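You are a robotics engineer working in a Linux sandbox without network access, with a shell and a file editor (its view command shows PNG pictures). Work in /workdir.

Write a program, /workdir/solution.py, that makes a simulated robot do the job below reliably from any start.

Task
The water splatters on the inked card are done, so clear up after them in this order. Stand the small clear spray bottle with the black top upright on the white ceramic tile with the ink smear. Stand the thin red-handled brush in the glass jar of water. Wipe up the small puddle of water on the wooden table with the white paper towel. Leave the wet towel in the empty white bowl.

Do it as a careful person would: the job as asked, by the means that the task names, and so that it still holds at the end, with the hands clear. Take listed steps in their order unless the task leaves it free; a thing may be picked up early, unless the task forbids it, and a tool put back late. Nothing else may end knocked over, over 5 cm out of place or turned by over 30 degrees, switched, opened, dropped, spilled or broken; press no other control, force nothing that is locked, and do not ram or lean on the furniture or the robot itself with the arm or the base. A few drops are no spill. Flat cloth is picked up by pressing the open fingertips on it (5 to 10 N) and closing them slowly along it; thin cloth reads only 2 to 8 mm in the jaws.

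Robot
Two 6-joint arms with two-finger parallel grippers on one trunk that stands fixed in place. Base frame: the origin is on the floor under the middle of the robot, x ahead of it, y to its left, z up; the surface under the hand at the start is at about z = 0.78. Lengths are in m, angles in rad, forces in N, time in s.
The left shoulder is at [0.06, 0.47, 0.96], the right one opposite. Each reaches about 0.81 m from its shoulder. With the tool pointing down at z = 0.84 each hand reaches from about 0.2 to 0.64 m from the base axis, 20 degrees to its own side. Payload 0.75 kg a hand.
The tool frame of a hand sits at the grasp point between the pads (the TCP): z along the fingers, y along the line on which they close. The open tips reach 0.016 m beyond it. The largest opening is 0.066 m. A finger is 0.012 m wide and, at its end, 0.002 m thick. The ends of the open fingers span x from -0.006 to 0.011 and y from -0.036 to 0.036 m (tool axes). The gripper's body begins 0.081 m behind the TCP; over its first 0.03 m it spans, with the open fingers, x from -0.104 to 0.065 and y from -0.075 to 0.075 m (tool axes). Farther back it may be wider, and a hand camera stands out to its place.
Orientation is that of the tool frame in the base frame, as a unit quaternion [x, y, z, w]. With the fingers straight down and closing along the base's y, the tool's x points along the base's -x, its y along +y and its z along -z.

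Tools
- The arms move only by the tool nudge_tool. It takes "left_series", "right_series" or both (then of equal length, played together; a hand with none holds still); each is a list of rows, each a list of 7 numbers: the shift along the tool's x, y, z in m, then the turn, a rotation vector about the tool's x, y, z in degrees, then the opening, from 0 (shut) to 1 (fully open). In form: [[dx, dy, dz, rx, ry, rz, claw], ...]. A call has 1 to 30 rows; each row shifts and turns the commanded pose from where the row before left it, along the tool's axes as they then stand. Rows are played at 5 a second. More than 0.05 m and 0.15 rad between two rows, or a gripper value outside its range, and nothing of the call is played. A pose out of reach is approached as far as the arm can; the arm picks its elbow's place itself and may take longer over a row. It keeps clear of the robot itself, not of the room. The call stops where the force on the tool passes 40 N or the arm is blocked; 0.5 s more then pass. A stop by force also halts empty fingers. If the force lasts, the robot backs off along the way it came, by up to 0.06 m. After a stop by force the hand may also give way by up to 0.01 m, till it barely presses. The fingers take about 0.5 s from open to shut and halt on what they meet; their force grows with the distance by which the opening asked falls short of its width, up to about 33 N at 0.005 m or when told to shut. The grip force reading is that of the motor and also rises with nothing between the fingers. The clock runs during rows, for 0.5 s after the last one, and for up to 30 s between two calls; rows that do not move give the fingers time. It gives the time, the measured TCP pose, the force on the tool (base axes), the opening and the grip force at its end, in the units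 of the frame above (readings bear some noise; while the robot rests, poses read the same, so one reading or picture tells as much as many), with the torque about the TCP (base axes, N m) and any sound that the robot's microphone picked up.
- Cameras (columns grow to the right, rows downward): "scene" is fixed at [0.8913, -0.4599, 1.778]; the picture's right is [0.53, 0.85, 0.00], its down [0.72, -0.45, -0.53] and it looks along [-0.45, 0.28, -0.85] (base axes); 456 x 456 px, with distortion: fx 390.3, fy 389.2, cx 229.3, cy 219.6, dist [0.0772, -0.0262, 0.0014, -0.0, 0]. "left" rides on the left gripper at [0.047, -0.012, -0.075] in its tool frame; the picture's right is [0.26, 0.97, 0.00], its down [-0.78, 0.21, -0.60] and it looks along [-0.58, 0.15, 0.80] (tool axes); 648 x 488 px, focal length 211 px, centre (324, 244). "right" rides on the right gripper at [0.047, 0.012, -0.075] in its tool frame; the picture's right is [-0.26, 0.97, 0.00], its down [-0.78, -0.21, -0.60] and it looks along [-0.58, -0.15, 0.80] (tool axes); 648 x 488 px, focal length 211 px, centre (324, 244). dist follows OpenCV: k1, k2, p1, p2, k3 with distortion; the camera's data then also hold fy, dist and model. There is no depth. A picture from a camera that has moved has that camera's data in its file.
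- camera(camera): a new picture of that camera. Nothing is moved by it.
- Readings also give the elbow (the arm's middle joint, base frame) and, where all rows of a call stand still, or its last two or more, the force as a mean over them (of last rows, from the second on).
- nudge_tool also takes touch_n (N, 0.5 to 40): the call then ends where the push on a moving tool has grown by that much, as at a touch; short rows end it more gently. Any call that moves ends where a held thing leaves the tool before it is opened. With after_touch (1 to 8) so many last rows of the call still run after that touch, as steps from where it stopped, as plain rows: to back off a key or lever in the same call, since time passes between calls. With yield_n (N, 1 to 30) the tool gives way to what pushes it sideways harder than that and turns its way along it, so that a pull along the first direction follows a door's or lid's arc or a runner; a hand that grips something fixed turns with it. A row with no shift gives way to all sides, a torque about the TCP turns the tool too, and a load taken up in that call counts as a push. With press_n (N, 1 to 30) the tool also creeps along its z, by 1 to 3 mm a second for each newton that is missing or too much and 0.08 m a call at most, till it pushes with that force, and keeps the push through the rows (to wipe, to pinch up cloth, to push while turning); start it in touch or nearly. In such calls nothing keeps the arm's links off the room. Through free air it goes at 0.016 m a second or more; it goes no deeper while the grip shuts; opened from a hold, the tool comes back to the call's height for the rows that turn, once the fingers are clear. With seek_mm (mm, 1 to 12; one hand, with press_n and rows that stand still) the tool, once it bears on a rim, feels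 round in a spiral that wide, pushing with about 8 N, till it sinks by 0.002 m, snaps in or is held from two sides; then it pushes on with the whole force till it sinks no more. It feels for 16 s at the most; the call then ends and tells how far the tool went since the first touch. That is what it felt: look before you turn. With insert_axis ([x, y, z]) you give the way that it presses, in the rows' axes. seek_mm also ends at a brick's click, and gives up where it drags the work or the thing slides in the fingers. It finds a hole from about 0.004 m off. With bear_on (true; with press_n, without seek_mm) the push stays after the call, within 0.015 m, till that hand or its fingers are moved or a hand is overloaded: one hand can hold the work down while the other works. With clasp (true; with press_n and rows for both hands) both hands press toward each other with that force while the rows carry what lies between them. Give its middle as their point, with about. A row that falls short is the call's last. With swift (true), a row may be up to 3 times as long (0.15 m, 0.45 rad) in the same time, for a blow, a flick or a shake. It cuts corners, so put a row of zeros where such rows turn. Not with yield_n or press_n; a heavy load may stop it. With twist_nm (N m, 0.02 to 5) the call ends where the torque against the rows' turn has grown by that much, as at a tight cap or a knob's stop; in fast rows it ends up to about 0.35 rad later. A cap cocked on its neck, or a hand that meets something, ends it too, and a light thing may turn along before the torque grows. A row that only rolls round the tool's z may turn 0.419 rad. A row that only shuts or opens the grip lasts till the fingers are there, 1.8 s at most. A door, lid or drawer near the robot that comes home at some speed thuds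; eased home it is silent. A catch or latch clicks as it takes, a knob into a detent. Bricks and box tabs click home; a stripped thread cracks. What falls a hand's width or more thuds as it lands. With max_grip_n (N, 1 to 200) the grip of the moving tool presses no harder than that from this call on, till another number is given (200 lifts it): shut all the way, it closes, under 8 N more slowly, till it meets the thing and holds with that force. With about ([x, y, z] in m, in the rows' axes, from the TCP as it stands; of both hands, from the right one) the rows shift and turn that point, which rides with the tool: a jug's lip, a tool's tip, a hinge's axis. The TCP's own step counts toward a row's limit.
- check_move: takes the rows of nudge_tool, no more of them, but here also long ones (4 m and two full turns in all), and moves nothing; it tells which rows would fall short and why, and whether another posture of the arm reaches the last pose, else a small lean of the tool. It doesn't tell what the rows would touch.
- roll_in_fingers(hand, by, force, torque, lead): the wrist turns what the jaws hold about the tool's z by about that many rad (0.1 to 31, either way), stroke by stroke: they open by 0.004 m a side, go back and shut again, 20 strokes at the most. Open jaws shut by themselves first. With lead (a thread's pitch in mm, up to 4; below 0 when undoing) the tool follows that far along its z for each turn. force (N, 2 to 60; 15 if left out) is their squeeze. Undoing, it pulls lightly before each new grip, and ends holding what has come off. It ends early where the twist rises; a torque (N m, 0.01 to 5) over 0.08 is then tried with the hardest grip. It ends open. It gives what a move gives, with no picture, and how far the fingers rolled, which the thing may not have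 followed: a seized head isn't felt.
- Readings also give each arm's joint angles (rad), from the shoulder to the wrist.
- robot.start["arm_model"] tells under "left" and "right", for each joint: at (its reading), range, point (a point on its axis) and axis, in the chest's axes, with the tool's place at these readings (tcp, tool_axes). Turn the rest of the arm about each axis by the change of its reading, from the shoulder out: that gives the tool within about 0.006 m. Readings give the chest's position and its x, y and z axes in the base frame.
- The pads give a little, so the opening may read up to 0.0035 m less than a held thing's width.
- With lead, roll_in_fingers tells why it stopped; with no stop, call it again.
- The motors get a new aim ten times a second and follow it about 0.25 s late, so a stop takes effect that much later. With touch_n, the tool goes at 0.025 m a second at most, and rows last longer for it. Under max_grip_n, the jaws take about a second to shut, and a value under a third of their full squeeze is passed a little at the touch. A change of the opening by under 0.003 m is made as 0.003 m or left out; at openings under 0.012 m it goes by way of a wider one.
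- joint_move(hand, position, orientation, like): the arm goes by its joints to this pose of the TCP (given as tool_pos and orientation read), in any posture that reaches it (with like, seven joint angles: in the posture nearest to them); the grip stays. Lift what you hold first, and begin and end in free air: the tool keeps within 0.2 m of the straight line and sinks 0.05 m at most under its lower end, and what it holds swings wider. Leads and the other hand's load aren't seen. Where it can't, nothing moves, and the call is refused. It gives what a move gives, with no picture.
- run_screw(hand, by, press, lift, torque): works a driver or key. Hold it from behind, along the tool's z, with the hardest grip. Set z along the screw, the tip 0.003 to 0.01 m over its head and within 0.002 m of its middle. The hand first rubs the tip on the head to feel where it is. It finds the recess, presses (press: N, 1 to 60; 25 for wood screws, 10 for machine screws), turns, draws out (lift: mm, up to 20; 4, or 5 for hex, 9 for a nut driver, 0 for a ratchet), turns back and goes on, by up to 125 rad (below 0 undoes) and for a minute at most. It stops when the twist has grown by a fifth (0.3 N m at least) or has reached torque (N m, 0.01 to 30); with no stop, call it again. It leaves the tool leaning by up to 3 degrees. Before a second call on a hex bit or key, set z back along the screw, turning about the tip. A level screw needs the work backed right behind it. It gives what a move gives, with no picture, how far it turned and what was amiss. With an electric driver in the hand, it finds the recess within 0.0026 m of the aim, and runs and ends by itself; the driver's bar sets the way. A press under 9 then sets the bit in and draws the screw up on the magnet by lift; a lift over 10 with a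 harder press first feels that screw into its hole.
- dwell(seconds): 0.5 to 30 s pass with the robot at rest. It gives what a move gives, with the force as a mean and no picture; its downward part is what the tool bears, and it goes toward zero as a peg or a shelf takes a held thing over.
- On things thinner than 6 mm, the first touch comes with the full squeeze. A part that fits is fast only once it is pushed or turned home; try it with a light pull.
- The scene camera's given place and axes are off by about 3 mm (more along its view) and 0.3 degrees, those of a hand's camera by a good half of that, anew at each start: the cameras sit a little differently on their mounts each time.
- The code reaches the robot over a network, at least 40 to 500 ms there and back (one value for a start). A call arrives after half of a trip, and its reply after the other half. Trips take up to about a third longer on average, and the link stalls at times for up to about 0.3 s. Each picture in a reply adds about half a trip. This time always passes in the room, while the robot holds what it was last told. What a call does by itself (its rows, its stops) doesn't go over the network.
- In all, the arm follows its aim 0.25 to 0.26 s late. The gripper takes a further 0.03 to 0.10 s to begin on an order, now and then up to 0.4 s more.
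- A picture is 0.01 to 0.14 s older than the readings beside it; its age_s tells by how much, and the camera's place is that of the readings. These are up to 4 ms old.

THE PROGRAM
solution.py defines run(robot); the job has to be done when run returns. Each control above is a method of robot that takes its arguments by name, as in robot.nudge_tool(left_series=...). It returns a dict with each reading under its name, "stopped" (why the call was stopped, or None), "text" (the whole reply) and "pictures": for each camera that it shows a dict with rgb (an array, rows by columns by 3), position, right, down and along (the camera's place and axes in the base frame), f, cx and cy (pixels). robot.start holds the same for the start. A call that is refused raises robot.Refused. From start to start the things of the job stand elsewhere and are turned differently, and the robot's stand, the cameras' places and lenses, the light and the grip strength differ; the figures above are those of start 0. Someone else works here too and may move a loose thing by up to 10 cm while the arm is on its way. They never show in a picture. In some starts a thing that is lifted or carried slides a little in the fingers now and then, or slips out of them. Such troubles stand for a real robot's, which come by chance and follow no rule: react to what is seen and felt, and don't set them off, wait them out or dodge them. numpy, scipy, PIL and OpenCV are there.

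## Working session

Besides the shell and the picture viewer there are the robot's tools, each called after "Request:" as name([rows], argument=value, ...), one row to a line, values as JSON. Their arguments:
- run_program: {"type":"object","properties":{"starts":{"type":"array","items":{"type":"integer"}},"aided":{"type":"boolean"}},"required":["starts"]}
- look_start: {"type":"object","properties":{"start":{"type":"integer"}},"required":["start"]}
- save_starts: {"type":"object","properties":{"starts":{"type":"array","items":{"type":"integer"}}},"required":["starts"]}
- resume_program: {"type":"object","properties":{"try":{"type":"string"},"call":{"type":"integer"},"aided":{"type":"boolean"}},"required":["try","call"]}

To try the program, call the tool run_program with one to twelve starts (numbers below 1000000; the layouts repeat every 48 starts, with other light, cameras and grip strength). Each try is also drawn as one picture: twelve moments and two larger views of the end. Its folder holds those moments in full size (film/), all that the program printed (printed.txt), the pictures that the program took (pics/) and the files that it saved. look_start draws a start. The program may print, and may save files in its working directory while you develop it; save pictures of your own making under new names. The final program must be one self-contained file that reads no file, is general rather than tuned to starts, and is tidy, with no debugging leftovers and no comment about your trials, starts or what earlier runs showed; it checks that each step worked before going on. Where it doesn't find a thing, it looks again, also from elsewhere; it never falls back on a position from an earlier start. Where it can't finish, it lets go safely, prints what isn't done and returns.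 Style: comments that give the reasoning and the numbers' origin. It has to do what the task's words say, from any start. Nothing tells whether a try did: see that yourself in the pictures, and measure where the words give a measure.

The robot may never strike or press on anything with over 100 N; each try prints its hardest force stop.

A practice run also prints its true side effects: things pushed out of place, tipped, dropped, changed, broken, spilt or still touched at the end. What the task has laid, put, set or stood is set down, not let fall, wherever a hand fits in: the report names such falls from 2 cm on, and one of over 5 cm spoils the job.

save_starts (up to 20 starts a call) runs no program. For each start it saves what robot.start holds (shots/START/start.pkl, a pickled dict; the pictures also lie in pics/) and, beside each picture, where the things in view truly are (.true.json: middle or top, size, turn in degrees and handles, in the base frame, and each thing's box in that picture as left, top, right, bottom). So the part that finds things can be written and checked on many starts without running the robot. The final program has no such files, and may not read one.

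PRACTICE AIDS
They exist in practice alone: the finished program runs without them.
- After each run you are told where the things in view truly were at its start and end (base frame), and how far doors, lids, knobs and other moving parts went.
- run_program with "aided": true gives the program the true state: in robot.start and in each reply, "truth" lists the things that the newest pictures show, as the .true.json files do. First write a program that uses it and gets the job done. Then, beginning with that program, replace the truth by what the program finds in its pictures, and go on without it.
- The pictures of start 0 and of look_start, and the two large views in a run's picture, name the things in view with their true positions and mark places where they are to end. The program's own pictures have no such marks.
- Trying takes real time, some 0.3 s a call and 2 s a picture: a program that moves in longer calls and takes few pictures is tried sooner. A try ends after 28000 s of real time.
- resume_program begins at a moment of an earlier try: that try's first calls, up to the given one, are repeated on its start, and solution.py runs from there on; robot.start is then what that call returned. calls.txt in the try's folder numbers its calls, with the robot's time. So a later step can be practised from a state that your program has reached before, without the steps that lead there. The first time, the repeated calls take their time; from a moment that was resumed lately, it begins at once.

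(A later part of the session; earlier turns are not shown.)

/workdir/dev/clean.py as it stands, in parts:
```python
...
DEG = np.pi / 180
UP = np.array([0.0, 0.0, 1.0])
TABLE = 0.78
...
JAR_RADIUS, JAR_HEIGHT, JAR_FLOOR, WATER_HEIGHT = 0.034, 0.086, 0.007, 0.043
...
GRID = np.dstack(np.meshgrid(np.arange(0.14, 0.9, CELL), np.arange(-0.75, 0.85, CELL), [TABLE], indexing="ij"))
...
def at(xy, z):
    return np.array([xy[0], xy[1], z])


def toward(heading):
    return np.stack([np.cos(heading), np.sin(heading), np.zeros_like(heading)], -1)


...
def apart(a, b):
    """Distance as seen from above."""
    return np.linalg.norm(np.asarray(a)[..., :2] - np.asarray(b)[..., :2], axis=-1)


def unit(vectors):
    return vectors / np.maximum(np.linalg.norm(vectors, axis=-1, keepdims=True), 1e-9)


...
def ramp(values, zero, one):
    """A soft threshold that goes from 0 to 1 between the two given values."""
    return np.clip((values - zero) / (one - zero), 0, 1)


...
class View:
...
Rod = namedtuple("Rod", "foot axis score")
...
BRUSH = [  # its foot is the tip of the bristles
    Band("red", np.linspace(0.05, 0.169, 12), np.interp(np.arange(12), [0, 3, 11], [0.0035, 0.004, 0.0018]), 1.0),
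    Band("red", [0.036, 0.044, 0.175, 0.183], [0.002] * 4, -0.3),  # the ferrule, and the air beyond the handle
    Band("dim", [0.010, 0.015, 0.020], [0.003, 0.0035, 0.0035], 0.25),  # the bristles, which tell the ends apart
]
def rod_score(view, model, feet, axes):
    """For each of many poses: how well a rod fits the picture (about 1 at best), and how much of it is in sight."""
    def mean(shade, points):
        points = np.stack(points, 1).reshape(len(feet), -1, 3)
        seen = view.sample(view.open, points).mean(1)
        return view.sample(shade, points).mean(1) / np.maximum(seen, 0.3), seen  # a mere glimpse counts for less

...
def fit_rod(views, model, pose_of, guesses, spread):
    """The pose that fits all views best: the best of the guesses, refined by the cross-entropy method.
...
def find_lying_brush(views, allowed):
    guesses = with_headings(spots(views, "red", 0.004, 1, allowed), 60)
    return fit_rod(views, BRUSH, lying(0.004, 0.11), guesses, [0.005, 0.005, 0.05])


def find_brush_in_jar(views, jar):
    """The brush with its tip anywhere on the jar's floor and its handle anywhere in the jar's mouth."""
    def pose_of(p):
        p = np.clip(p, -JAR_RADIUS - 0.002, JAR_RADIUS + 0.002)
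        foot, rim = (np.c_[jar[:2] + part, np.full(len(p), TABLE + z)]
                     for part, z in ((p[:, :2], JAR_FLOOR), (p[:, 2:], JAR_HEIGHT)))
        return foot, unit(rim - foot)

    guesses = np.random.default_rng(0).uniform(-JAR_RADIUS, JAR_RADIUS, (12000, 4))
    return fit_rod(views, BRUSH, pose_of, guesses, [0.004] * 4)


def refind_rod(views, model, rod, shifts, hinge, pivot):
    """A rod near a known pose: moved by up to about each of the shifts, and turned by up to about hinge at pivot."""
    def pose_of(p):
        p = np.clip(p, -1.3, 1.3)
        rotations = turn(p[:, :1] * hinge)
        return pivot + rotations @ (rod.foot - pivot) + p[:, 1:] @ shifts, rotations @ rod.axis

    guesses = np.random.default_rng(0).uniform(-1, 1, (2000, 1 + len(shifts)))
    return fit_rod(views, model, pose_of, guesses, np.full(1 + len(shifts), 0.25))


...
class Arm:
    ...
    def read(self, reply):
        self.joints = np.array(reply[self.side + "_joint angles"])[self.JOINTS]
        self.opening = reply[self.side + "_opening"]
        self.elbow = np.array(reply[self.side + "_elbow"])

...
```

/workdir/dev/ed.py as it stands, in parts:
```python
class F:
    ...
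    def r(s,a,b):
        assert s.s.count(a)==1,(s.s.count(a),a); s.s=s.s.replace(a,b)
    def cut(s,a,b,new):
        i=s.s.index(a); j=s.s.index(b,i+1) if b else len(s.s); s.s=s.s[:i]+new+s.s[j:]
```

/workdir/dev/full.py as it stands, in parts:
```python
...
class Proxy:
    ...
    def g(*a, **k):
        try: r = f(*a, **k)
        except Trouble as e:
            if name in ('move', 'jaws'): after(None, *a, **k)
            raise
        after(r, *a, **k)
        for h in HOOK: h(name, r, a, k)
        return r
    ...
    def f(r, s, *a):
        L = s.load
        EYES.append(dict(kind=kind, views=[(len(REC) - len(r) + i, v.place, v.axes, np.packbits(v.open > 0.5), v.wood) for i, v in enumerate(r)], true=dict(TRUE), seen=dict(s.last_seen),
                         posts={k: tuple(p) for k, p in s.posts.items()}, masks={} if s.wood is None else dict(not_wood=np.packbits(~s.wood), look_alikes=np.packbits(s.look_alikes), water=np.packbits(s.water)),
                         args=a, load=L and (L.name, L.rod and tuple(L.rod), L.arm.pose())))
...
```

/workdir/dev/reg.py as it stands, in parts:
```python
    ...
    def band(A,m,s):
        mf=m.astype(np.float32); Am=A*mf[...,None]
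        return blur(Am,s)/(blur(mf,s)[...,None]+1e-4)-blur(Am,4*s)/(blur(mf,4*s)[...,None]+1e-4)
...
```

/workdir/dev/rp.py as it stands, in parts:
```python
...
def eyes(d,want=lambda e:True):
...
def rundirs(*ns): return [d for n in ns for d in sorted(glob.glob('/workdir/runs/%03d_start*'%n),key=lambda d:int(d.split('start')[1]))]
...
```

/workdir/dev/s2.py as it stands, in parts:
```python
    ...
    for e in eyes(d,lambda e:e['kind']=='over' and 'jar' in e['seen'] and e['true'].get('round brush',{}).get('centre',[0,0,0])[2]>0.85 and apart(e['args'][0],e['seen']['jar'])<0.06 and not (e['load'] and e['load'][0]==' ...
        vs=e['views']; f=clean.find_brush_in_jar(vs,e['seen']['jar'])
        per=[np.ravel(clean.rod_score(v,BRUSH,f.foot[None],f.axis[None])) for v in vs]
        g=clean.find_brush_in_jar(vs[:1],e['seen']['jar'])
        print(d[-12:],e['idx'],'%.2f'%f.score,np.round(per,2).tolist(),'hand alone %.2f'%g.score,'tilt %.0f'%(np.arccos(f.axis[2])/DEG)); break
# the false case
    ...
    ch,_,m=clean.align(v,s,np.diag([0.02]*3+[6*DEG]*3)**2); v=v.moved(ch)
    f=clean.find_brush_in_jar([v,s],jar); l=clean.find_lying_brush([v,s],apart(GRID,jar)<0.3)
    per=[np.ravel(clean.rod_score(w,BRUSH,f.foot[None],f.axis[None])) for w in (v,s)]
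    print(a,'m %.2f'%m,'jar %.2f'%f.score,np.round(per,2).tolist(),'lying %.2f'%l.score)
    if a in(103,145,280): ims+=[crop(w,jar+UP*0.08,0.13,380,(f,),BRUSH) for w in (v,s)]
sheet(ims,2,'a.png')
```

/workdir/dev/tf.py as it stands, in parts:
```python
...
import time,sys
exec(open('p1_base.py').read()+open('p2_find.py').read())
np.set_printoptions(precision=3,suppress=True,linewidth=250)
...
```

View /workdir/dev/a.png

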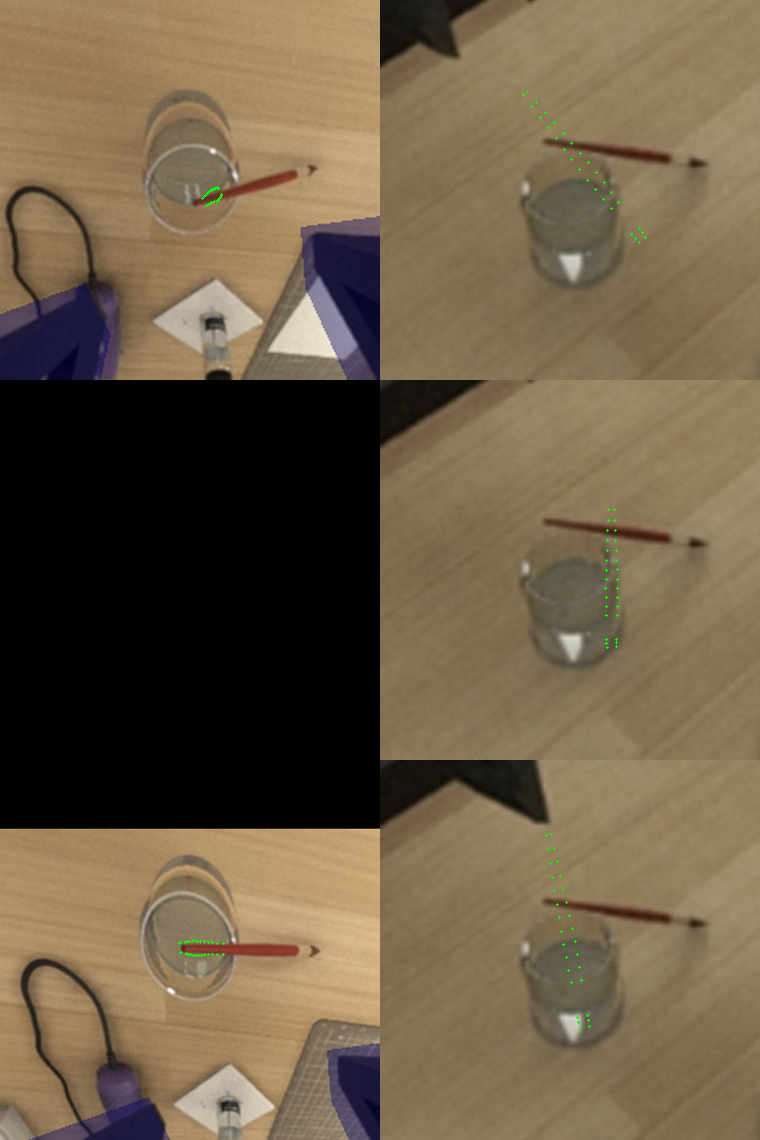

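```bash
cd /workdir/dev; mkdir -p old5; cp p?_*.py clean.py old5/; python - <<'E'
from ed import F
with F('p2_find.py') as f:
    f.cut('def find_brush_in_jar(views, jar):','def refind_rod(','''def find_propped_brush(views, jar, runs):
    """The brush leaning on the jar's rim. runs is the range of its tip's distance from there, counted outward."""
    low, high = np.transpose([(-4, 4), runs, (-0.01, 0.01), (-0.01, 0.01)])  # heading, run, error of the jar's place

    def pose_of(p):
        p = np.clip(p, low, high)
        outward = toward(p[:, 0])
        rim = at(jar, TABLE + JAR_HEIGHT) + 0.03 * outward + p[:, 2:] @ np.eye(2, 3)
        span = UP * (JAR_HEIGHT - 0.003) - p[:, 1:2] * outward
        return rim - span, unit(span)

    guesses = np.random.default_rng(0).uniform(low, high, (12000, 4))
    return fit_rod(views, BRUSH, pose_of, guesses, [0.06, 0.005, 0.003, 0.003])


''')
E
grep -n "def cut" -A8 ed.py; grep -n "def refind_rod" p2_find.py
cat p1_base.py p2_find.py p3_arm.py p4_job.py > clean.py
python - <<'E'
s=open('s2.py').read()
s=s.replace("f=clean.find_brush_in_jar(vs,e['seen']['jar'])","f=clean.find_propped_brush(vs,e['seen']['jar'],(-0.06,-0.036))")
s=s.replace("g=clean.find_brush_in_jar(vs[:1],e['seen']['jar'])","g=clean.find_propped_brush(vs,e['seen']['jar'],(0.025,0.15)); l=clean.find_lying_brush(vs,apart(GRID,e['seen']['jar'])<0.2)")
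s=s.replace("'hand alone %.2f'%g.score","'outside %.2f lying %.2f foot %.3f'%(g.score,l.score,apart(f.foot,e['seen']['jar']))")
s=s.replace("f=clean.find_brush_in_jar([v,s],jar);","f=clean.find_propped_brush([v,s],jar,(-0.06,-0.036)); g=clean.find_propped_brush([v,s],jar,(0.025,0.15));")
s=s.replace("'lying %.2f'%l.score)","'lying %.2f'%l.score,'outside %.2f'%g.score,g.foot+0.086*g.axis,g.axis)").replace("(f,),BRUSH","(f,g),BRUSH")
open('s2.py','w').write(s)
E
python s2.py
```

```text
8:    def cut(s,a,b,new):
9-        i=s.s.index(a); j=s.s.index(b,i+1) if b else len(s.s); s.s=s.s[:i]+new+s.s[j:]
135:def refind_rod(views, model, rod, shifts, hinge, pivot):
s/013_start0 84 0.77 [[1.07, 1.0], [0.47, 1.0]] outside 0.44 lying 0.43 foot 0.025 tilt 31
s/013_start3 84 0.88 [[1.08, 1.0], [0.67, 1.0]] outside 0.42 lying 0.44 foot 0.030 tilt 32
s/013_start4 98 0.86 [[1.08, 1.0], [0.64, 1.0]] outside 0.50 lying 0.46 foot 0.029 tilt 33
s/013_start6 87 0.99 [[1.06, 1.0], [0.93, 1.0]] outside 0.50 lying 0.49 foot 0.028 tilt 32
s/014_start7 116 0.76 [[1.07, 1.0], [0.46, 1.0]] outside 0.21 lying 0.41 foot 0.028 tilt 32
s/014_start8 106 0.89 [[0.97, 1.0], [0.8, 1.0]] outside 0.51 lying 0.41 foot 0.032 tilt 33
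s/014_start9 113 0.60 [[1.09, 1.0], [0.1, 1.0]] outside 0.50 lying 0.46 foot 0.024 tilt 31
/014_start10 85 0.90 [[1.07, 1.0], [0.73, 1.0]] outside 0.47 lying 0.47 foot 0.028 tilt 31
/014_start12 87 0.79 [[1.12, 1.0], [0.46, 1.0]] outside 0.50 lying 0.42 foot 0.026 tilt 31
/014_start13 98 0.72 [[0.96, 1.0], [0.48, 1.0]] outside 0.53 lying 0.42 foot 0.027 tilt 32
/014_start14 99 0.80 [[1.05, 1.0], [0.54, 1.0]] outside 0.49 lying 0.49 foot 0.032 tilt 33
/014_start15 84 0.66 [[1.1, 1.0], [0.22, 1.0]] outside 0.48 lying 0.42 foot 0.028 tilt 32
/014_start16 83 0.95 [[1.04, 1.0], [0.86, 1.0]] outside 0.41 lying 0.40 foot 0.027 tilt 33
/014_start21 145 0.81 [[1.05, 1.0], [0.58, 1.0]] outside 0.45 lying 0.64 foot 0.026 tilt 31
/014_start23 83 0.70 [[1.04, 1.0], [0.35, 1.0]] outside 0.46 lying 0.45 foot 0.029 tilt 33
/015_start11 136 0.70 [[1.05, 1.0], [0.34, 1.0]] outside 0.27 lying 0.41 foot 0.020 tilt 31
/015_start17 132 0.86 [[1.06, 1.0], [0.65, 1.0]] outside 0.49 lying 0.42 foot 0.028 tilt 32
/015_start18 91 0.95 [[1.03, 1.0], [0.87, 1.0]] outside 0.49 lying 0.47 foot 0.028 tilt 32
/015_start19 92 0.84 [[1.06, 1.0], [0.62, 1.0]] outside 0.48 lying 0.43 foot 0.033 tilt 32
/015_start20 104 0.75 [[1.07, 1.0], [0.42, 1.0]] outside 0.50 lying 0.45 foot 0.031 tilt 31
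/015_start21 87 0.87 [[1.11, 1.0], [0.62, 1.0]] outside 0.49 lying 0.60 foot 0.023 tilt 31
/015_start22 90 0.83 [[1.07, 1.0], [0.6, 1.0]] outside 0.50 lying 0.43 foot 0.026 tilt 32
/015_start24 90 0.68 [[1.05, 1.0], [0.32, 1.0]] outside 0.49 lying 0.39 foot 0.035 tilt 33
/016_start11 104 0.67 [[1.05, 1.0], [0.29, 1.0]] outside 0.28 lying 0.48 foot 0.021 tilt 33
/016_start29 91 0.87 [[1.12, 1.0], [0.62, 1.0]] outside 0.50 lying 0.40 foot 0.025 tilt 31
/016_start30 89 0.79 [[1.03, 1.0], [0.54, 1.0]] outside 0.51 lying 0.36 foot 0.030 tilt 33
/016_start31 91 0.72 [[1.04, 1.0], [0.39, 1.0]] outside 0.46 lying 0.43 foot 0.033 tilt 35
/016_start32 103 0.70 [[0.98, 1.0], [0.42, 1.0]] outside 0.42 lying 0.41 foot 0.024 tilt 32
/016_start33 86 0.85 [[1.08, 1.0], [0.62, 1.0]] outside 0.49 lying 0.43 foot 0.026 tilt 33
/016_start34 87 0.69 [[1.08, 1.0], [0.29, 1.0]] outside 0.43 lying 0.45 foot 0.026 tilt 32
/016_start37 94 0.88 [[1.08, 1.0], [0.68, 1.0]] outside 0.50 lying 0.42 foot 0.024 tilt 32
/016_start39 94 0.71 [[1.08, 1.0], [0.33, 1.0]] outside 0.11 lying 0.45 foot 0.026 tilt 32
/016_start40 93 0.78 [[0.98, 1.0], [0.59, 1.0]] outside 0.40 lying 0.35 foot 0.028 tilt 32
/016_start41 96 0.56 [[1.11, 1.0], [0.01, 1.0]] outside 0.49 lying 0.41 foot 0.018 tilt 23
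/016_start44 88 0.76 [[1.03, 1.0], [0.49, 1.0]] outside 0.46 lying 0.44 foot 0.030 tilt 32
/017_start25 131 0.76 [[1.04, 1.0], [0.49, 1.0]] outside 0.45 lying 0.39 foot 0.026 tilt 32
/017_start27 119 0.83 [[1.02, 1.0], [0.65, 1.0]] outside 0.52 lying 0.44 foot 0.027 tilt 32
/017_start28 130 0.77 [[1.04, 1.0], [0.5, 1.0]] outside 0.39 lying 0.43 foot 0.026 tilt 32
/019_start26 115 0.77 [[1.06, 1.0], [0.47, 1.0]] outside 0.19 lying 0.46 foot 0.021 tilt 33
/019_start35 218 0.83 [[1.1, 1.0], [0.56, 1.0]] outside 0.48 lying 0.44 foot 0.023 tilt 32
/019_start45 121 0.83 [[1.05, 1.0], [0.6, 1.0]] outside 0.48 lying 0.42 foot 0.027 tilt 31
/019_start46 114 0.80 [[1.07, 1.0], [0.54, 1.0]] outside 0.45 lying 0.44 foot 0.025 tilt 31
/019_start47 108 0.92 [[1.05, 1.0], [0.79, 1.0]] outside 0.43 lying 0.42 foot 0.027 tilt 32
021_start130 87 0.84 [[0.96, 1.0], [0.73, 1.0]] outside 0.13 lying 0.45 foot 0.026 tilt 32
103 m 0.55 jar 0.07 [[0.08, 1.0], [0.07, 1.0]] lying 0.37 outside 0.71 [ 0.418 -0.275  0.842] [-0.097 -0.719  0.689]
106 m 0.61 jar 0.05 [[0.03, 1.0], [0.08, 1.0]] lying 0.39 outside 0.73 [ 0.418 -0.273  0.842] [-0.087 -0.726  0.682]
109 m 0.83 jar 0.06 [[0.0, 0.0], [0.06, 1.0]] lying 0.48 outside 0.75 [ 0.422 -0.275  0.846] [-0.103 -0.675  0.73 ]
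121 m 0.73 jar 0.06 [[0.02, 1.0], [0.09, 1.0]] lying 0.49 outside 0.82 [ 0.418 -0.275  0.843] [-0.099 -0.712  0.696]
124 m 0.62 jar 0.04 [[0.06, 1.0], [0.01, 1.0]] lying 0.39 outside 0.65 [ 0.419 -0.276  0.843] [-0.102 -0.711  0.695]
127 m 0.64 jar 0.06 [[0.09, 1.0], [0.02, 1.0]] lying 0.50 outside 0.89 [ 0.419 -0.275  0.842] [-0.103 -0.716  0.69 ]
139 m 0.58 jar 0.46 [[0.95, 1.0], [-0.03, 1.0]] lying 0.41 outside 0.63 [ 0.419 -0.274  0.841] [-0.103 -0.733  0.673]
142 m 0.89 jar 0.08 [[0.0, 0.0], [0.08, 1.0]] lying 0.54 outside 0.84 [ 0.422 -0.275  0.846] [-0.096 -0.676  0.73 ]
145 m 0.91 jar 0.07 [[0.0, 0.0], [0.07, 1.0]] lying 0.50 outside 0.79 [ 0.422 -0.275  0.846] [-0.096 -0.676  0.73 ]
223 m 0.52 jar 0.07 [[0.07, 1.0], [0.07, 1.0]] lying 0.41 outside 0.75 [ 0.418 -0.276  0.842] [-0.098 -0.72   0.687]
226 m 0.57 jar 0.05 [[0.08, 1.0], [0.02, 1.0]] lying 0.38 outside 0.64 [ 0.418 -0.276  0.843] [-0.097 -0.715  0.692]
229 m 0.77 jar 0.06 [[0.0, 0.0], [0.06, 1.0]] lying 0.46 outside 0.75 [ 0.422 -0.275  0.846] [-0.096 -0.676  0.731]
232 m 0.60 jar 0.06 [[0.07, 1.0], [0.04, 1.0]] lying 0.49 outside 0.90 [ 0.419 -0.275  0.843] [-0.106 -0.712  0.694]
235 m 0.75 jar 0.07 [[0.0, 0.0], [0.06, 1.0]] lying 0.49 outside 0.78 [ 0.422 -0.275  0.846] [-0.095 -0.676  0.731]
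260 m 0.53 jar 0.07 [[0.06, 1.0], [0.07, 1.0]] lying 0.41 outside 0.75 [ 0.418 -0.275  0.842] [-0.098 -0.718  0.689]
263 m 0.56 jar 0.04 [[0.02, 1.0], [0.07, 1.0]] lying 0.39 outside 0.64 [ 0.418 -0.276  0.843] [-0.096 -0.715  0.692]
266 m 0.76 jar 0.06 [[0.0, 0.0], [0.06, 1.0]] lying 0.47 outside 0.74 [ 0.422 -0.275  0.846] [-0.093 -0.676  0.731]
269 m 0.60 jar 0.06 [[0.08, 1.0], [0.03, 1.0]] lying 0.45 outside 0.89 [ 0.419 -0.275  0.843] [-0.106 -0.712  0.694]
280 m 0.51 jar 0.45 [[0.94, 1.0], [-0.05, 1.0]] lying 0.43 outside 0.66 [ 0.419 -0.275  0.841] [-0.104 -0.735  0.67 ]
```

```bash
cd /workdir/dev; python - <<'E'
from ed import F
with F('p2_find.py') as f:
    f.r('''        if band.weight < 0:
            # Seen along the axis the bands hide each other, so only a view from the side can object.
            sideways = ramp(-(unit(rays) * front).sum(-1).mean(1), 0.2, 0.6)
''','''        sideways = ramp(-(unit(rays) * front).sum(-1).mean(1), 0.2, 0.6)
        if band.weight < 0:
            # Seen along the axis the bands hide each other, so only a view from the side can object.
''')
    f.r('''        sight.append(seen)
''','''        # Seen end-on, a whole handle would fit on any short piece of red.
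        sight.append(seen * sideways if band.shade == "red" else seen)
''')
with F('p4_job.py') as f:
    f.r('''            rods = [find_lying_brush(views, allowed), find_brush_in_jar(views, self.last_seen["jar"])]
''','''            # In the jar its tip slides to the far wall. It leans on the outside only after a mishap, so that loses ties.
            inside, outside = (find_propped_brush(views, self.last_seen["jar"], runs)
                               for runs in ((-0.06, -0.036), (0.025, 0.15)))
            rods = [find_lying_brush(views, allowed), inside, outside._replace(score=outside.score - 0.1)]
''')
    f.r('''        found = refind_rod(views, model, expected, shifts @ axes.T, axes[:, 1] * 24 * DEG, tcp)
        if found.score > 0.55:
            # The grasp is known better than these pictures tell, so only what exceeds their error is believed.
''','''        # A swivel shows to a camera that looks along the pads' line; to the others their own errors look the same.
        facing = [abs(unit(tcp - view.place) @ axes[:, 1]) for view in views]
        sight = [rod_score(view, model, expected.foot[None], expected.axis[None])[1][0] for view in views]
        best = np.argmax(np.multiply(facing, sight))
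        found = refind_rod([views[best]], model, expected, shifts @ axes.T, axes[:, 1] * 24 * DEG, tcp)
        if found.score > 0.55:
            # The grasp is known better than a picture tells, so only what exceeds the picture's error is believed.
''')
E
cat p1_base.py p2_find.py p3_arm.py p4_job.py > clean.py; python s2.py | cut -c1-110
cat > s3.py <<'E'
from rp import *
import clean
for name,model in (('brush',clean.BRUSH),('bottle',clean.HELD_BOTTLE)):
  for d in rundirs(13,14,15,16,17,19,21):
    es=list(eyes(d,lambda e:e['kind']=='eyes' and e['load'] and e['load'][0]==name))
    if not es: continue
    held=Rod(*es[0]['load'][1]); out=[]
    for e in es[:3 if name=='brush' else 2]:
        tcp,A=e['load'][2]; vs=e['views'] if name=='brush' else e['views'][:1]
        shifts = np.array([held.axis * 0.022, [0, 0.004, 0], np.cross(held.axis, [0, 0.005, 0])])
        ex=Rod(tcp+A@held.foot,A@held.axis,1)
        side=[abs(unit(tcp-v.place)@A[:,1]) for v in vs]
        sight=[clean.rod_score(v,model,ex.foot[None],ex.axis[None])[1][0] for v in vs]
        b=np.argmax(np.multiply(side,sight))
        f=clean.refind_rod([vs[b]],model,ex,shifts@A.T,A[:,1]*24*DEG,tcp)
        out.append('v%d %.2f %4.0f %3.0f %.2f'%(b,side[b]*sight[b],np.arcsin(np.cross(held.axis,f.axis@A)[1])/DEG,1e3*((f.foot - tcp) @ f.axis - held.foot @ held.axis),f.score))
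    print(name[:2],d[-12:].replace('start',''),' | '.join(out))
E
python s3.py
```

```text
s/013_start0 84 0.81 [[1.08, 1.0], [0.46, 0.76]] outside 0.29 lying 0.43 foot 0.024 tilt 31
s/013_start3 84 0.96 [[1.08, 1.0], [0.66, 0.42]] outside 0.27 lying 0.44 foot 0.030 tilt 32
s/013_start4 98 0.86 [[1.08, 1.0], [0.64, 1.0]] outside 0.30 lying 0.46 foot 0.029 tilt 33
s/013_start6 87 0.99 [[1.06, 1.0], [0.93, 1.0]] outside 0.29 lying 0.49 foot 0.028 tilt 32
s/014_start7 116 0.76 [[1.07, 1.0], [0.46, 1.0]] outside 0.12 lying 0.41 foot 0.028 tilt 32
s/014_start8 106 0.89 [[0.97, 1.0], [0.8, 1.0]] outside 0.37 lying 0.41 foot 0.032 tilt 33
s/014_start9 113 1.12 [[1.12, 1.0], [-0.01, 0.0]] outside 0.48 lying 0.46 foot 0.023 tilt 27
/014_start10 85 0.90 [[1.07, 1.0], [0.73, 1.0]] outside 0.27 lying 0.47 foot 0.028 tilt 31
/014_start12 87 0.80 [[1.12, 1.0], [0.45, 0.93]] outside 0.30 lying 0.42 foot 0.025 tilt 31
/014_start13 98 0.82 [[0.96, 1.0], [0.48, 0.39]] outside 0.34 lying 0.42 foot 0.026 tilt 32
/014_start14 99 0.80 [[1.05, 1.0], [0.54, 1.0]] outside 0.29 lying 0.49 foot 0.032 tilt 33
/014_start15 84 1.08 [[1.08, 1.0], [-0.04, 0.0]] outside 0.30 lying 0.42 foot 0.029 tilt 36
/014_start16 83 0.95 [[1.04, 1.0], [0.86, 1.0]] outside 0.28 lying 0.40 foot 0.027 tilt 33
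/014_start21 145 0.81 [[1.05, 1.0], [0.58, 1.0]] outside 0.25 lying 0.64 foot 0.026 tilt 31
/014_start23 83 1.08 [[1.08, 1.0], [0.23, 0.0]] outside 0.29 lying 0.45 foot 0.026 tilt 32
/015_start11 136 0.70 [[1.05, 1.0], [0.34, 1.0]] outside 0.22 lying 0.41 foot 0.020 tilt 31
/015_start17 132 0.86 [[1.06, 1.0], [0.65, 1.0]] outside 0.29 lying 0.42 foot 0.028 tilt 32
/015_start18 91 0.95 [[1.03, 1.0], [0.87, 1.0]] outside 0.29 lying 0.47 foot 0.028 tilt 32
/015_start19 92 0.84 [[1.06, 1.0], [0.62, 1.0]] outside 0.28 lying 0.43 foot 0.033 tilt 32
/015_start20 104 0.81 [[1.07, 1.0], [0.42, 0.66]] outside 0.34 lying 0.45 foot 0.031 tilt 31
/015_start21 87 0.87 [[1.11, 1.0], [0.62, 1.0]] outside 0.30 lying 0.60 foot 0.023 tilt 31
/015_start22 90 0.88 [[1.07, 1.0], [0.59, 0.69]] outside 0.31 lying 0.43 foot 0.026 tilt 32
/015_start24 90 1.06 [[1.06, 1.0], [0.12, 0.0]] outside 0.29 lying 0.39 foot 0.036 tilt 36
/016_start11 104 0.69 [[1.05, 1.0], [0.29, 0.89]] outside 0.17 lying 0.48 foot 0.022 tilt 34
/016_start29 91 0.87 [[1.12, 1.0], [0.62, 0.99]] outside 0.30 lying 0.40 foot 0.025 tilt 31
/016_start30 89 0.79 [[1.03, 1.0], [0.54, 1.0]] outside 0.31 lying 0.36 foot 0.030 tilt 33
/016_start31 91 1.04 [[1.06, 1.0], [0.33, 0.03]] outside 0.31 lying 0.43 foot 0.030 tilt 36
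/016_start32 103 0.70 [[0.98, 1.0], [0.42, 1.0]] outside 0.37 lying 0.41 foot 0.024 tilt 32
/016_start33 86 0.85 [[1.08, 1.0], [0.62, 1.0]] outside 0.28 lying 0.43 foot 0.026 tilt 33
/016_start34 87 0.85 [[1.08, 1.0], [0.26, 0.39]] outside 0.30 lying 0.45 foot 0.027 tilt 33
/016_start37 94 0.88 [[1.08, 1.0], [0.68, 1.0]] outside 0.35 lying 0.42 foot 0.024 tilt 32
/016_start39 94 0.71 [[1.08, 1.0], [0.33, 1.0]] outside 0.11 lying 0.45 foot 0.026 tilt 32
/016_start40 93 0.78 [[0.98, 1.0], [0.59, 1.0]] outside 0.28 lying 0.35 foot 0.028 tilt 32
/016_start41 96 1.06 [[1.06, 1.0], [-0.03, 0.0]] outside 0.32 lying 0.41 foot 0.038 tilt 36
/016_start44 88 0.76 [[1.03, 1.0], [0.49, 1.0]] outside 0.28 lying 0.44 foot 0.030 tilt 32
/017_start25 131 0.76 [[1.04, 1.0], [0.49, 1.0]] outside 0.30 lying 0.39 foot 0.026 tilt 32
/017_start27 119 0.89 [[1.02, 1.0], [0.64, 0.56]] outside 0.30 lying 0.44 foot 0.027 tilt 32
/017_start28 130 0.77 [[1.04, 1.0], [0.5, 1.0]] outside 0.21 lying 0.43 foot 0.026 tilt 32
/019_start26 115 0.90 [[1.06, 1.0], [0.42, 0.34]] outside 0.18 lying 0.46 foot 0.022 tilt 36
/019_start35 218 0.83 [[1.1, 1.0], [0.56, 1.0]] outside 0.30 lying 0.44 foot 0.023 tilt 32
/019_start45 121 0.83 [[1.05, 1.0], [0.6, 1.0]] outside 0.30 lying 0.42 foot 0.027 tilt 31
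/019_start46 114 0.86 [[1.07, 1.0], [0.53, 0.64]] outside 0.28 lying 0.44 foot 0.025 tilt 32
/019_start47 108 0.92 [[1.05, 1.0], [0.79, 1.0]] outside 0.26 lying 0.42 foot 0.027 tilt 32
021_start130 87 0.84 [[0.96, 0.98], [0.73, 1.0]] outside 0.13 lying 0.45 foot 0.026 tilt 32
103 m 0.55 jar 0.07 [[0.08, 1.0], [0.07, 1.0]] lying 0.37 outside 0.71 [ 0.418 -0.275  0.842] [-0.097 -0.719  
106 m 0.61 jar 0.05 [[0.03, 1.0], [0.08, 0.8]] lying 0.39 outside 0.73 [ 0.418 -0.273  0.842] [-0.087 -0.726  
109 m 0.83 jar 0.06 [[0.0, 0.0], [0.06, 1.0]] lying 0.48 outside 0.75 [ 0.422 -0.275  0.846] [-0.103 -0.675  0
121 m 0.73 jar 0.09 [[0.12, 0.58], [-0.02, 0.16]] lying 0.49 outside 0.82 [ 0.418 -0.275  0.843] [-0.099 -0.71
124 m 0.62 jar 0.04 [[0.06, 1.0], [0.01, 1.0]] lying 0.39 outside 0.65 [ 0.419 -0.276  0.843] [-0.102 -0.711  
127 m 0.64 jar 0.09 [[0.09, 1.0], [0.02, 0.0]] lying 0.50 outside 0.89 [ 0.419 -0.275  0.842] [-0.103 -0.716  
139 m 0.58 jar 0.44 [[0.95, 0.93], [-0.03, 1.0]] lying 0.41 outside 0.63 [ 0.419 -0.274  0.841] [-0.103 -0.733
142 m 0.89 jar 0.08 [[0.0, 0.0], [0.08, 1.0]] lying 0.54 outside 0.84 [ 0.422 -0.275  0.846] [-0.096 -0.676  0
145 m 0.91 jar 0.07 [[0.0, 0.0], [0.07, 1.0]] lying 0.50 outside 0.79 [ 0.422 -0.275  0.846] [-0.096 -0.676  0
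223 m 0.52 jar 0.09 [[0.09, 1.0], [0.0, 0.0]] lying 0.41 outside 0.75 [ 0.418 -0.276  0.842] [-0.098 -0.72   0
226 m 0.57 jar 0.05 [[-0.01, 0.04], [0.05, 1.0]] lying 0.38 outside 0.64 [ 0.418 -0.276  0.843] [-0.097 -0.715
229 m 0.77 jar 0.06 [[0.0, 0.0], [0.06, 1.0]] lying 0.46 outside 0.75 [ 0.422 -0.275  0.846] [-0.096 -0.676  0
232 m 0.60 jar 0.09 [[0.09, 1.0], [0.01, 0.01]] lying 0.49 outside 0.90 [ 0.419 -0.275  0.843] [-0.106 -0.712 
235 m 0.75 jar 0.07 [[0.0, 0.0], [0.06, 1.0]] lying 0.49 outside 0.78 [ 0.422 -0.275  0.846] [-0.095 -0.676  0
260 m 0.53 jar 0.07 [[0.06, 1.0], [0.07, 1.0]] lying 0.41 outside 0.75 [ 0.418 -0.275  0.842] [-0.098 -0.718  
263 m 0.56 jar 0.04 [[0.03, 0.58], [0.05, 1.0]] lying 0.39 outside 0.64 [ 0.418 -0.276  0.843] [-0.096 -0.715 
266 m 0.76 jar 0.06 [[0.0, 0.0], [0.06, 1.0]] lying 0.47 outside 0.74 [ 0.422 -0.275  0.846] [-0.093 -0.676  0
269 m 0.60 jar 0.09 [[0.09, 1.0], [0.01, 0.01]] lying 0.45 outside 0.89 [ 0.419 -0.275  0.843] [-0.106 -0.712 
280 m 0.51 jar 0.43 [[0.94, 0.93], [-0.05, 1.0]] lying 0.43 outside 0.66 [ 0.419 -0.275  0.841] [-0.104 -0.735
br s/013_0 v1 0.87    1  -3 1.24 | v1 0.85    0  -6 1.24 | v1 0.82    1  -8 1.19
br s/013_3 v1 0.62   -2  -1 0.72 | v1 0.65   -2  -3 0.79 | v1 0.65   -2  -4 0.79
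br s/013_4 v1 0.88   -5  -1 1.23 | v1 0.89   -4  -4 1.24 | v1 0.83   -4  -5 1.17
br s/013_6 v1 0.83   -2 -11 1.12 | v1 0.83   -2 -11 1.17 | v1 0.82   -2  -9 1.13
br s/014_7 v2 0.58    0   6 1.01 | v2 0.58    0   1 1.03 | v2 0.56    1   4 0.85
br s/014_8 v1 0.80    0  -3 0.82 | v1 0.80    0  -4 0.87 | v1 0.79    1  -9 0.85
br s/014_9 v1 0.74   -1  -1 0.86 | v1 0.74   -1   0 0.82 | v1 0.74    0  -3 1.00
br /014_10 v1 0.81   -0  -0 1.15 | v1 0.81    0  -0 1.19 | v1 0.79    0  -3 1.19
br /014_11 v2 0.57   -1  -3 1.00 | v2 0.51    0  -4 0.96 | v2 0.52   -1  -4 0.64
br /014_12 v1 0.90   -0  -0 1.03 | v1 0.91   -0   3 1.04 | v1 0.83   -0   1 1.04
br /014_13 v1 0.87    0  -8 1.10 | v1 0.86    1  -9 1.14 | v1 0.84    0 -11 1.10
br /014_14 v1 0.89    0   2 1.04 | v1 0.89    1  -1 1.15 | v1 0.86    1  -3 0.99
br /014_15 v1 0.90   -0  -3 0.96 | v1 0.91   -0  -1 0.92 | v1 0.85   -1 -15 1.02
br /014_16 v1 0.65    0  -2 0.81 | v1 0.65    0  -5 0.83 | v1 0.65    1  -9 0.96
br /014_21 v1 0.78    0  -5 1.08 | v1 0.79    0  -3 1.10 | v1 0.77    1  -4 1.16
br /014_23 v1 0.86    0 -15 1.13 | v1 0.86    0 -15 1.18 | v1 0.84    1 -14 1.13
br /015_11 v2 0.56    0  -3 1.01 | v2 0.55    1  -3 0.97 | v2 0.54   -1  -0 0.61
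br /015_17 v1 0.90    1  -2 1.19 | v1 0.88    1  -0 1.21 | v1 0.87    1   1 1.08
br /015_18 v1 0.83   -3  -2 0.65 | v1 0.83  -17 -29 0.49 | v1 0.81   -2  -1 0.61
br /015_19 v1 0.80    0  -3 0.97 | v1 0.80   -0  -5 0.91 | v1 0.79   -0 -13 0.82
br /015_20 v1 0.83   -2  -7 1.09 | v1 0.83   -1  -9 1.03 | v1 0.81   -2  -9 1.16
br /015_21 v1 0.95    2  -5 1.12 | v1 0.95    2  -4 1.11 | v1 0.86    2  -3 1.07
br /015_22 v1 0.81   -0  -2 1.13 | v1 0.82    0  -3 1.19 | v1 0.80    0  -7 1.16
br /015_24 v1 0.77   -1  -6 1.08 | v1 0.76   -1  -4 1.09 | v1 0.74   -2  -2 0.90
br /016_11 v2 0.53    1   3 1.01 | v2 0.51    0   3 0.98 | v2 0.50    1   4 0.65
br /016_29 v1 0.82    1  -9 1.18 | v1 0.83    0  -8 1.22 | v1 0.85    1 -10 1.21
br /016_30 v1 0.73    1  -2 0.88 | v1 0.73    1  -3 0.88 | v1 0.73    1  -7 0.97
br /016_31 v1 0.70    1 -10 1.14 | v1 0.64    1 -11 1.20 | v1 0.61    1  -8 1.09
br /016_32 v1 0.62    2  -3 0.75 | v2 0.64    1  -5 0.62 | v1 0.64    4  -4 0.64
br /016_33 v1 0.75    0  -2 0.81 | v1 0.76    1  -3 0.84 | v1 0.76    1  -8 1.01
br /016_34 v2 0.24   -0 -13 0.99 | v2 0.25    0 -11 0.93 | v2 0.22   -1  -4 0.82
br /016_37 v1 0.75   -0   4 0.92 | v1 0.75   -0  -2 0.96 | v1 0.74    0  -6 1.07
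br /016_39 v2 0.48    0   8 0.91 | v2 0.48   -0   9 0.80 | v2 0.47    0  11 0.54
br /016_40 v1 0.68   -0  -2 1.04 | v1 0.69   -0  -4 0.96 | v1 0.69   -0  -7 1.09
br /016_41 v1 0.83   -1  -6 1.05 | v1 0.82   -1 -12 1.11 | v1 0.80   -1 -11 1.06
br /016_44 v2 0.42    2   5 0.50 | v2 0.42    0  -9 0.44 | v2 0.41    1  -8 0.45
br /017_25 v1 0.69    1  -5 0.74 | v1 0.70    1  -3 0.73 | v1 0.70    1  -5 0.88
br /017_27 v1 0.83   -0  -2 1.16 | v1 0.83   -0  -7 1.16 | v1 0.80   -0   1 1.19
br /017_28 v1 0.72    1  -9 0.96 | v1 0.72    1  -9 0.97 | v1 0.75    1  -8 1.15
br /019_26 v2 0.68    0  -6 1.00 | v1 0.12    9 -22 0.86 | v1 0.11   12 -27 0.94
br /019_35 v1 0.83   -0  -6 1.11 | v1 0.82   -0  -3 1.19 | v1 0.82    1  -6 0.77
br /019_45 v1 0.60   -2  -1 0.65 | v1 0.77   -1   2 0.67 | v1 0.74   -0  -1 0.63
br /019_46 v1 0.14   -7 -17 0.90 | v1 0.83  -10  -1 0.97 | v1 0.83  -10  -3 0.84
br /019_47 v2 0.40    1   9 0.91 | v2 0.40    1  -6 0.87 | v2 0.38    2   3 0.85
br 021_130 v2 0.37    1  -8 0.43 | v2 0.41    1   9 0.44 | v2 0.36    2  28 0.28
bo s/013_0 v0 0.12   -1   2 0.94 | v0 0.12   -1   1 0.95
bo s/013_3 v0 0.13    4   0 0.99 | v0 0.13    3   3 0.99
bo s/013_4 v0 0.15    4   5 0.99 | v0 0.15    4   4 1.01
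bo s/013_6 v0 0.11   -5   2 0.86 | v0 0.11   -4   0 0.86
bo s/014_7 v0 0.15    3   0 1.01 | v0 0.15    2   4 0.97
bo s/014_8 v0 0.12    3   0 0.89 | v0 0.12    6   5 0.91
bo s/014_9 v0 0.14    1   4 0.96 | v0 0.14    1  -0 0.96
bo /014_10 v0 0.16    3   2 0.93 | v0 0.16    3   3 0.91
bo /014_12 v0 0.13    5   2 0.95 | v0 0.13    5   1 1.00
bo /014_13 v0 0.12   -8   2 0.82 | v0 0.12   -4   1 0.85
bo /014_14 v0 0.12    7   4 0.88 | v0 0.12    7   6 0.91
bo /014_15 v0 0.13    6   6 0.92 | v0 0.13    7   5 0.96
bo /014_16 v0 0.14    2   2 0.99 | v0 0.14    1   2 0.97
bo /014_21 v0 0.14    2   0 0.95 | v0 0.14    1  -2 0.93
bo /014_23 v0 0.12   -2  -0 0.87 | v0 0.12   -2   0 0.86
bo /015_17 v0 0.15    6  -2 0.92 | v0 0.15    6  -2 0.92
bo /015_18 v0 0.13    0   1 0.97 | v0 0.13   -0   1 0.97
bo /015_19 v0 0.12   -7  -2 1.00 | v0 0.12   -3  -3 1.03
bo /015_20 v0 0.13    3   1 1.00 | v0 0.13    2  -2 1.01
bo /015_21 v0 0.14    1  -2 0.94 | v0 0.14    1  -4 0.92
bo /015_22 v0 0.15    5   2 0.93 | v0 0.15    5   2 0.93
bo /015_24 v0 0.13   -1   3 1.00 | v0 0.13   -0   0 0.97
bo /016_11 v0 0.14   -0  -3 0.94 | v0 0.14    6  -3 0.91
bo /016_29 v0 0.13   -5  -8 0.94 | v0 0.13    2  -9 0.96
bo /016_30 v0 0.12    2  -0 0.94 | v0 0.12    2  -1 0.94
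bo /016_31 v0 0.14   -3  -3 0.88 | v0 0.14   -2  -4 0.87
bo /016_32 v0 0.13   -3   4 0.87 | v0 0.13   -2   4 0.83
bo /016_33 v0 0.12    4   2 1.08 | v0 0.12    4   5 1.06
bo /016_34 v0 0.12    1  -0 0.99 | v0 0.12    0  -1 1.01
bo /016_37 v0 0.12   -6   6 0.99 | v0 0.12    2  10 0.96
bo /016_39 v0 0.13   -3   3 0.94 | v0 0.13   -4   3 1.02
bo /016_40 v0 0.13    3   5 0.95 | v0 0.13    2   5 0.94
bo /016_41 v0 0.12    1   6 1.01 | v0 0.12    1   3 1.03
bo /016_44 v0 0.13    2   4 0.90 | v0 0.13    2   2 0.92
bo /017_25 v0 0.13    3   1 0.94 | v0 0.13    4   2 0.94
bo /017_27 v0 0.15   19 -15 0.71 | v0 0.15   18 -18 0.70
bo /017_28 v0 0.14    1  -8 0.95 | v0 0.14    1  -9 0.94
bo /019_26 v0 0.15    7  -4 0.94 | v0 0.15    7  -4 0.93
bo /019_35 v0 0.15    7   2 0.92 | v0 0.15    7   2 0.91
bo /019_45 v0 0.12    1   4 0.91 | v0 0.12   -2   4 0.90
bo /019_46 v0 0.11    0  -5 0.85 | v0 0.11    2  -6 0.93
bo /019_47 v0 0.13   -0  -2 1.01 | v0 0.13   -2  -2 1.07
bo 021_130 v0 0.12    5   2 0.95 | v0 0.12    5   1 0.96
```

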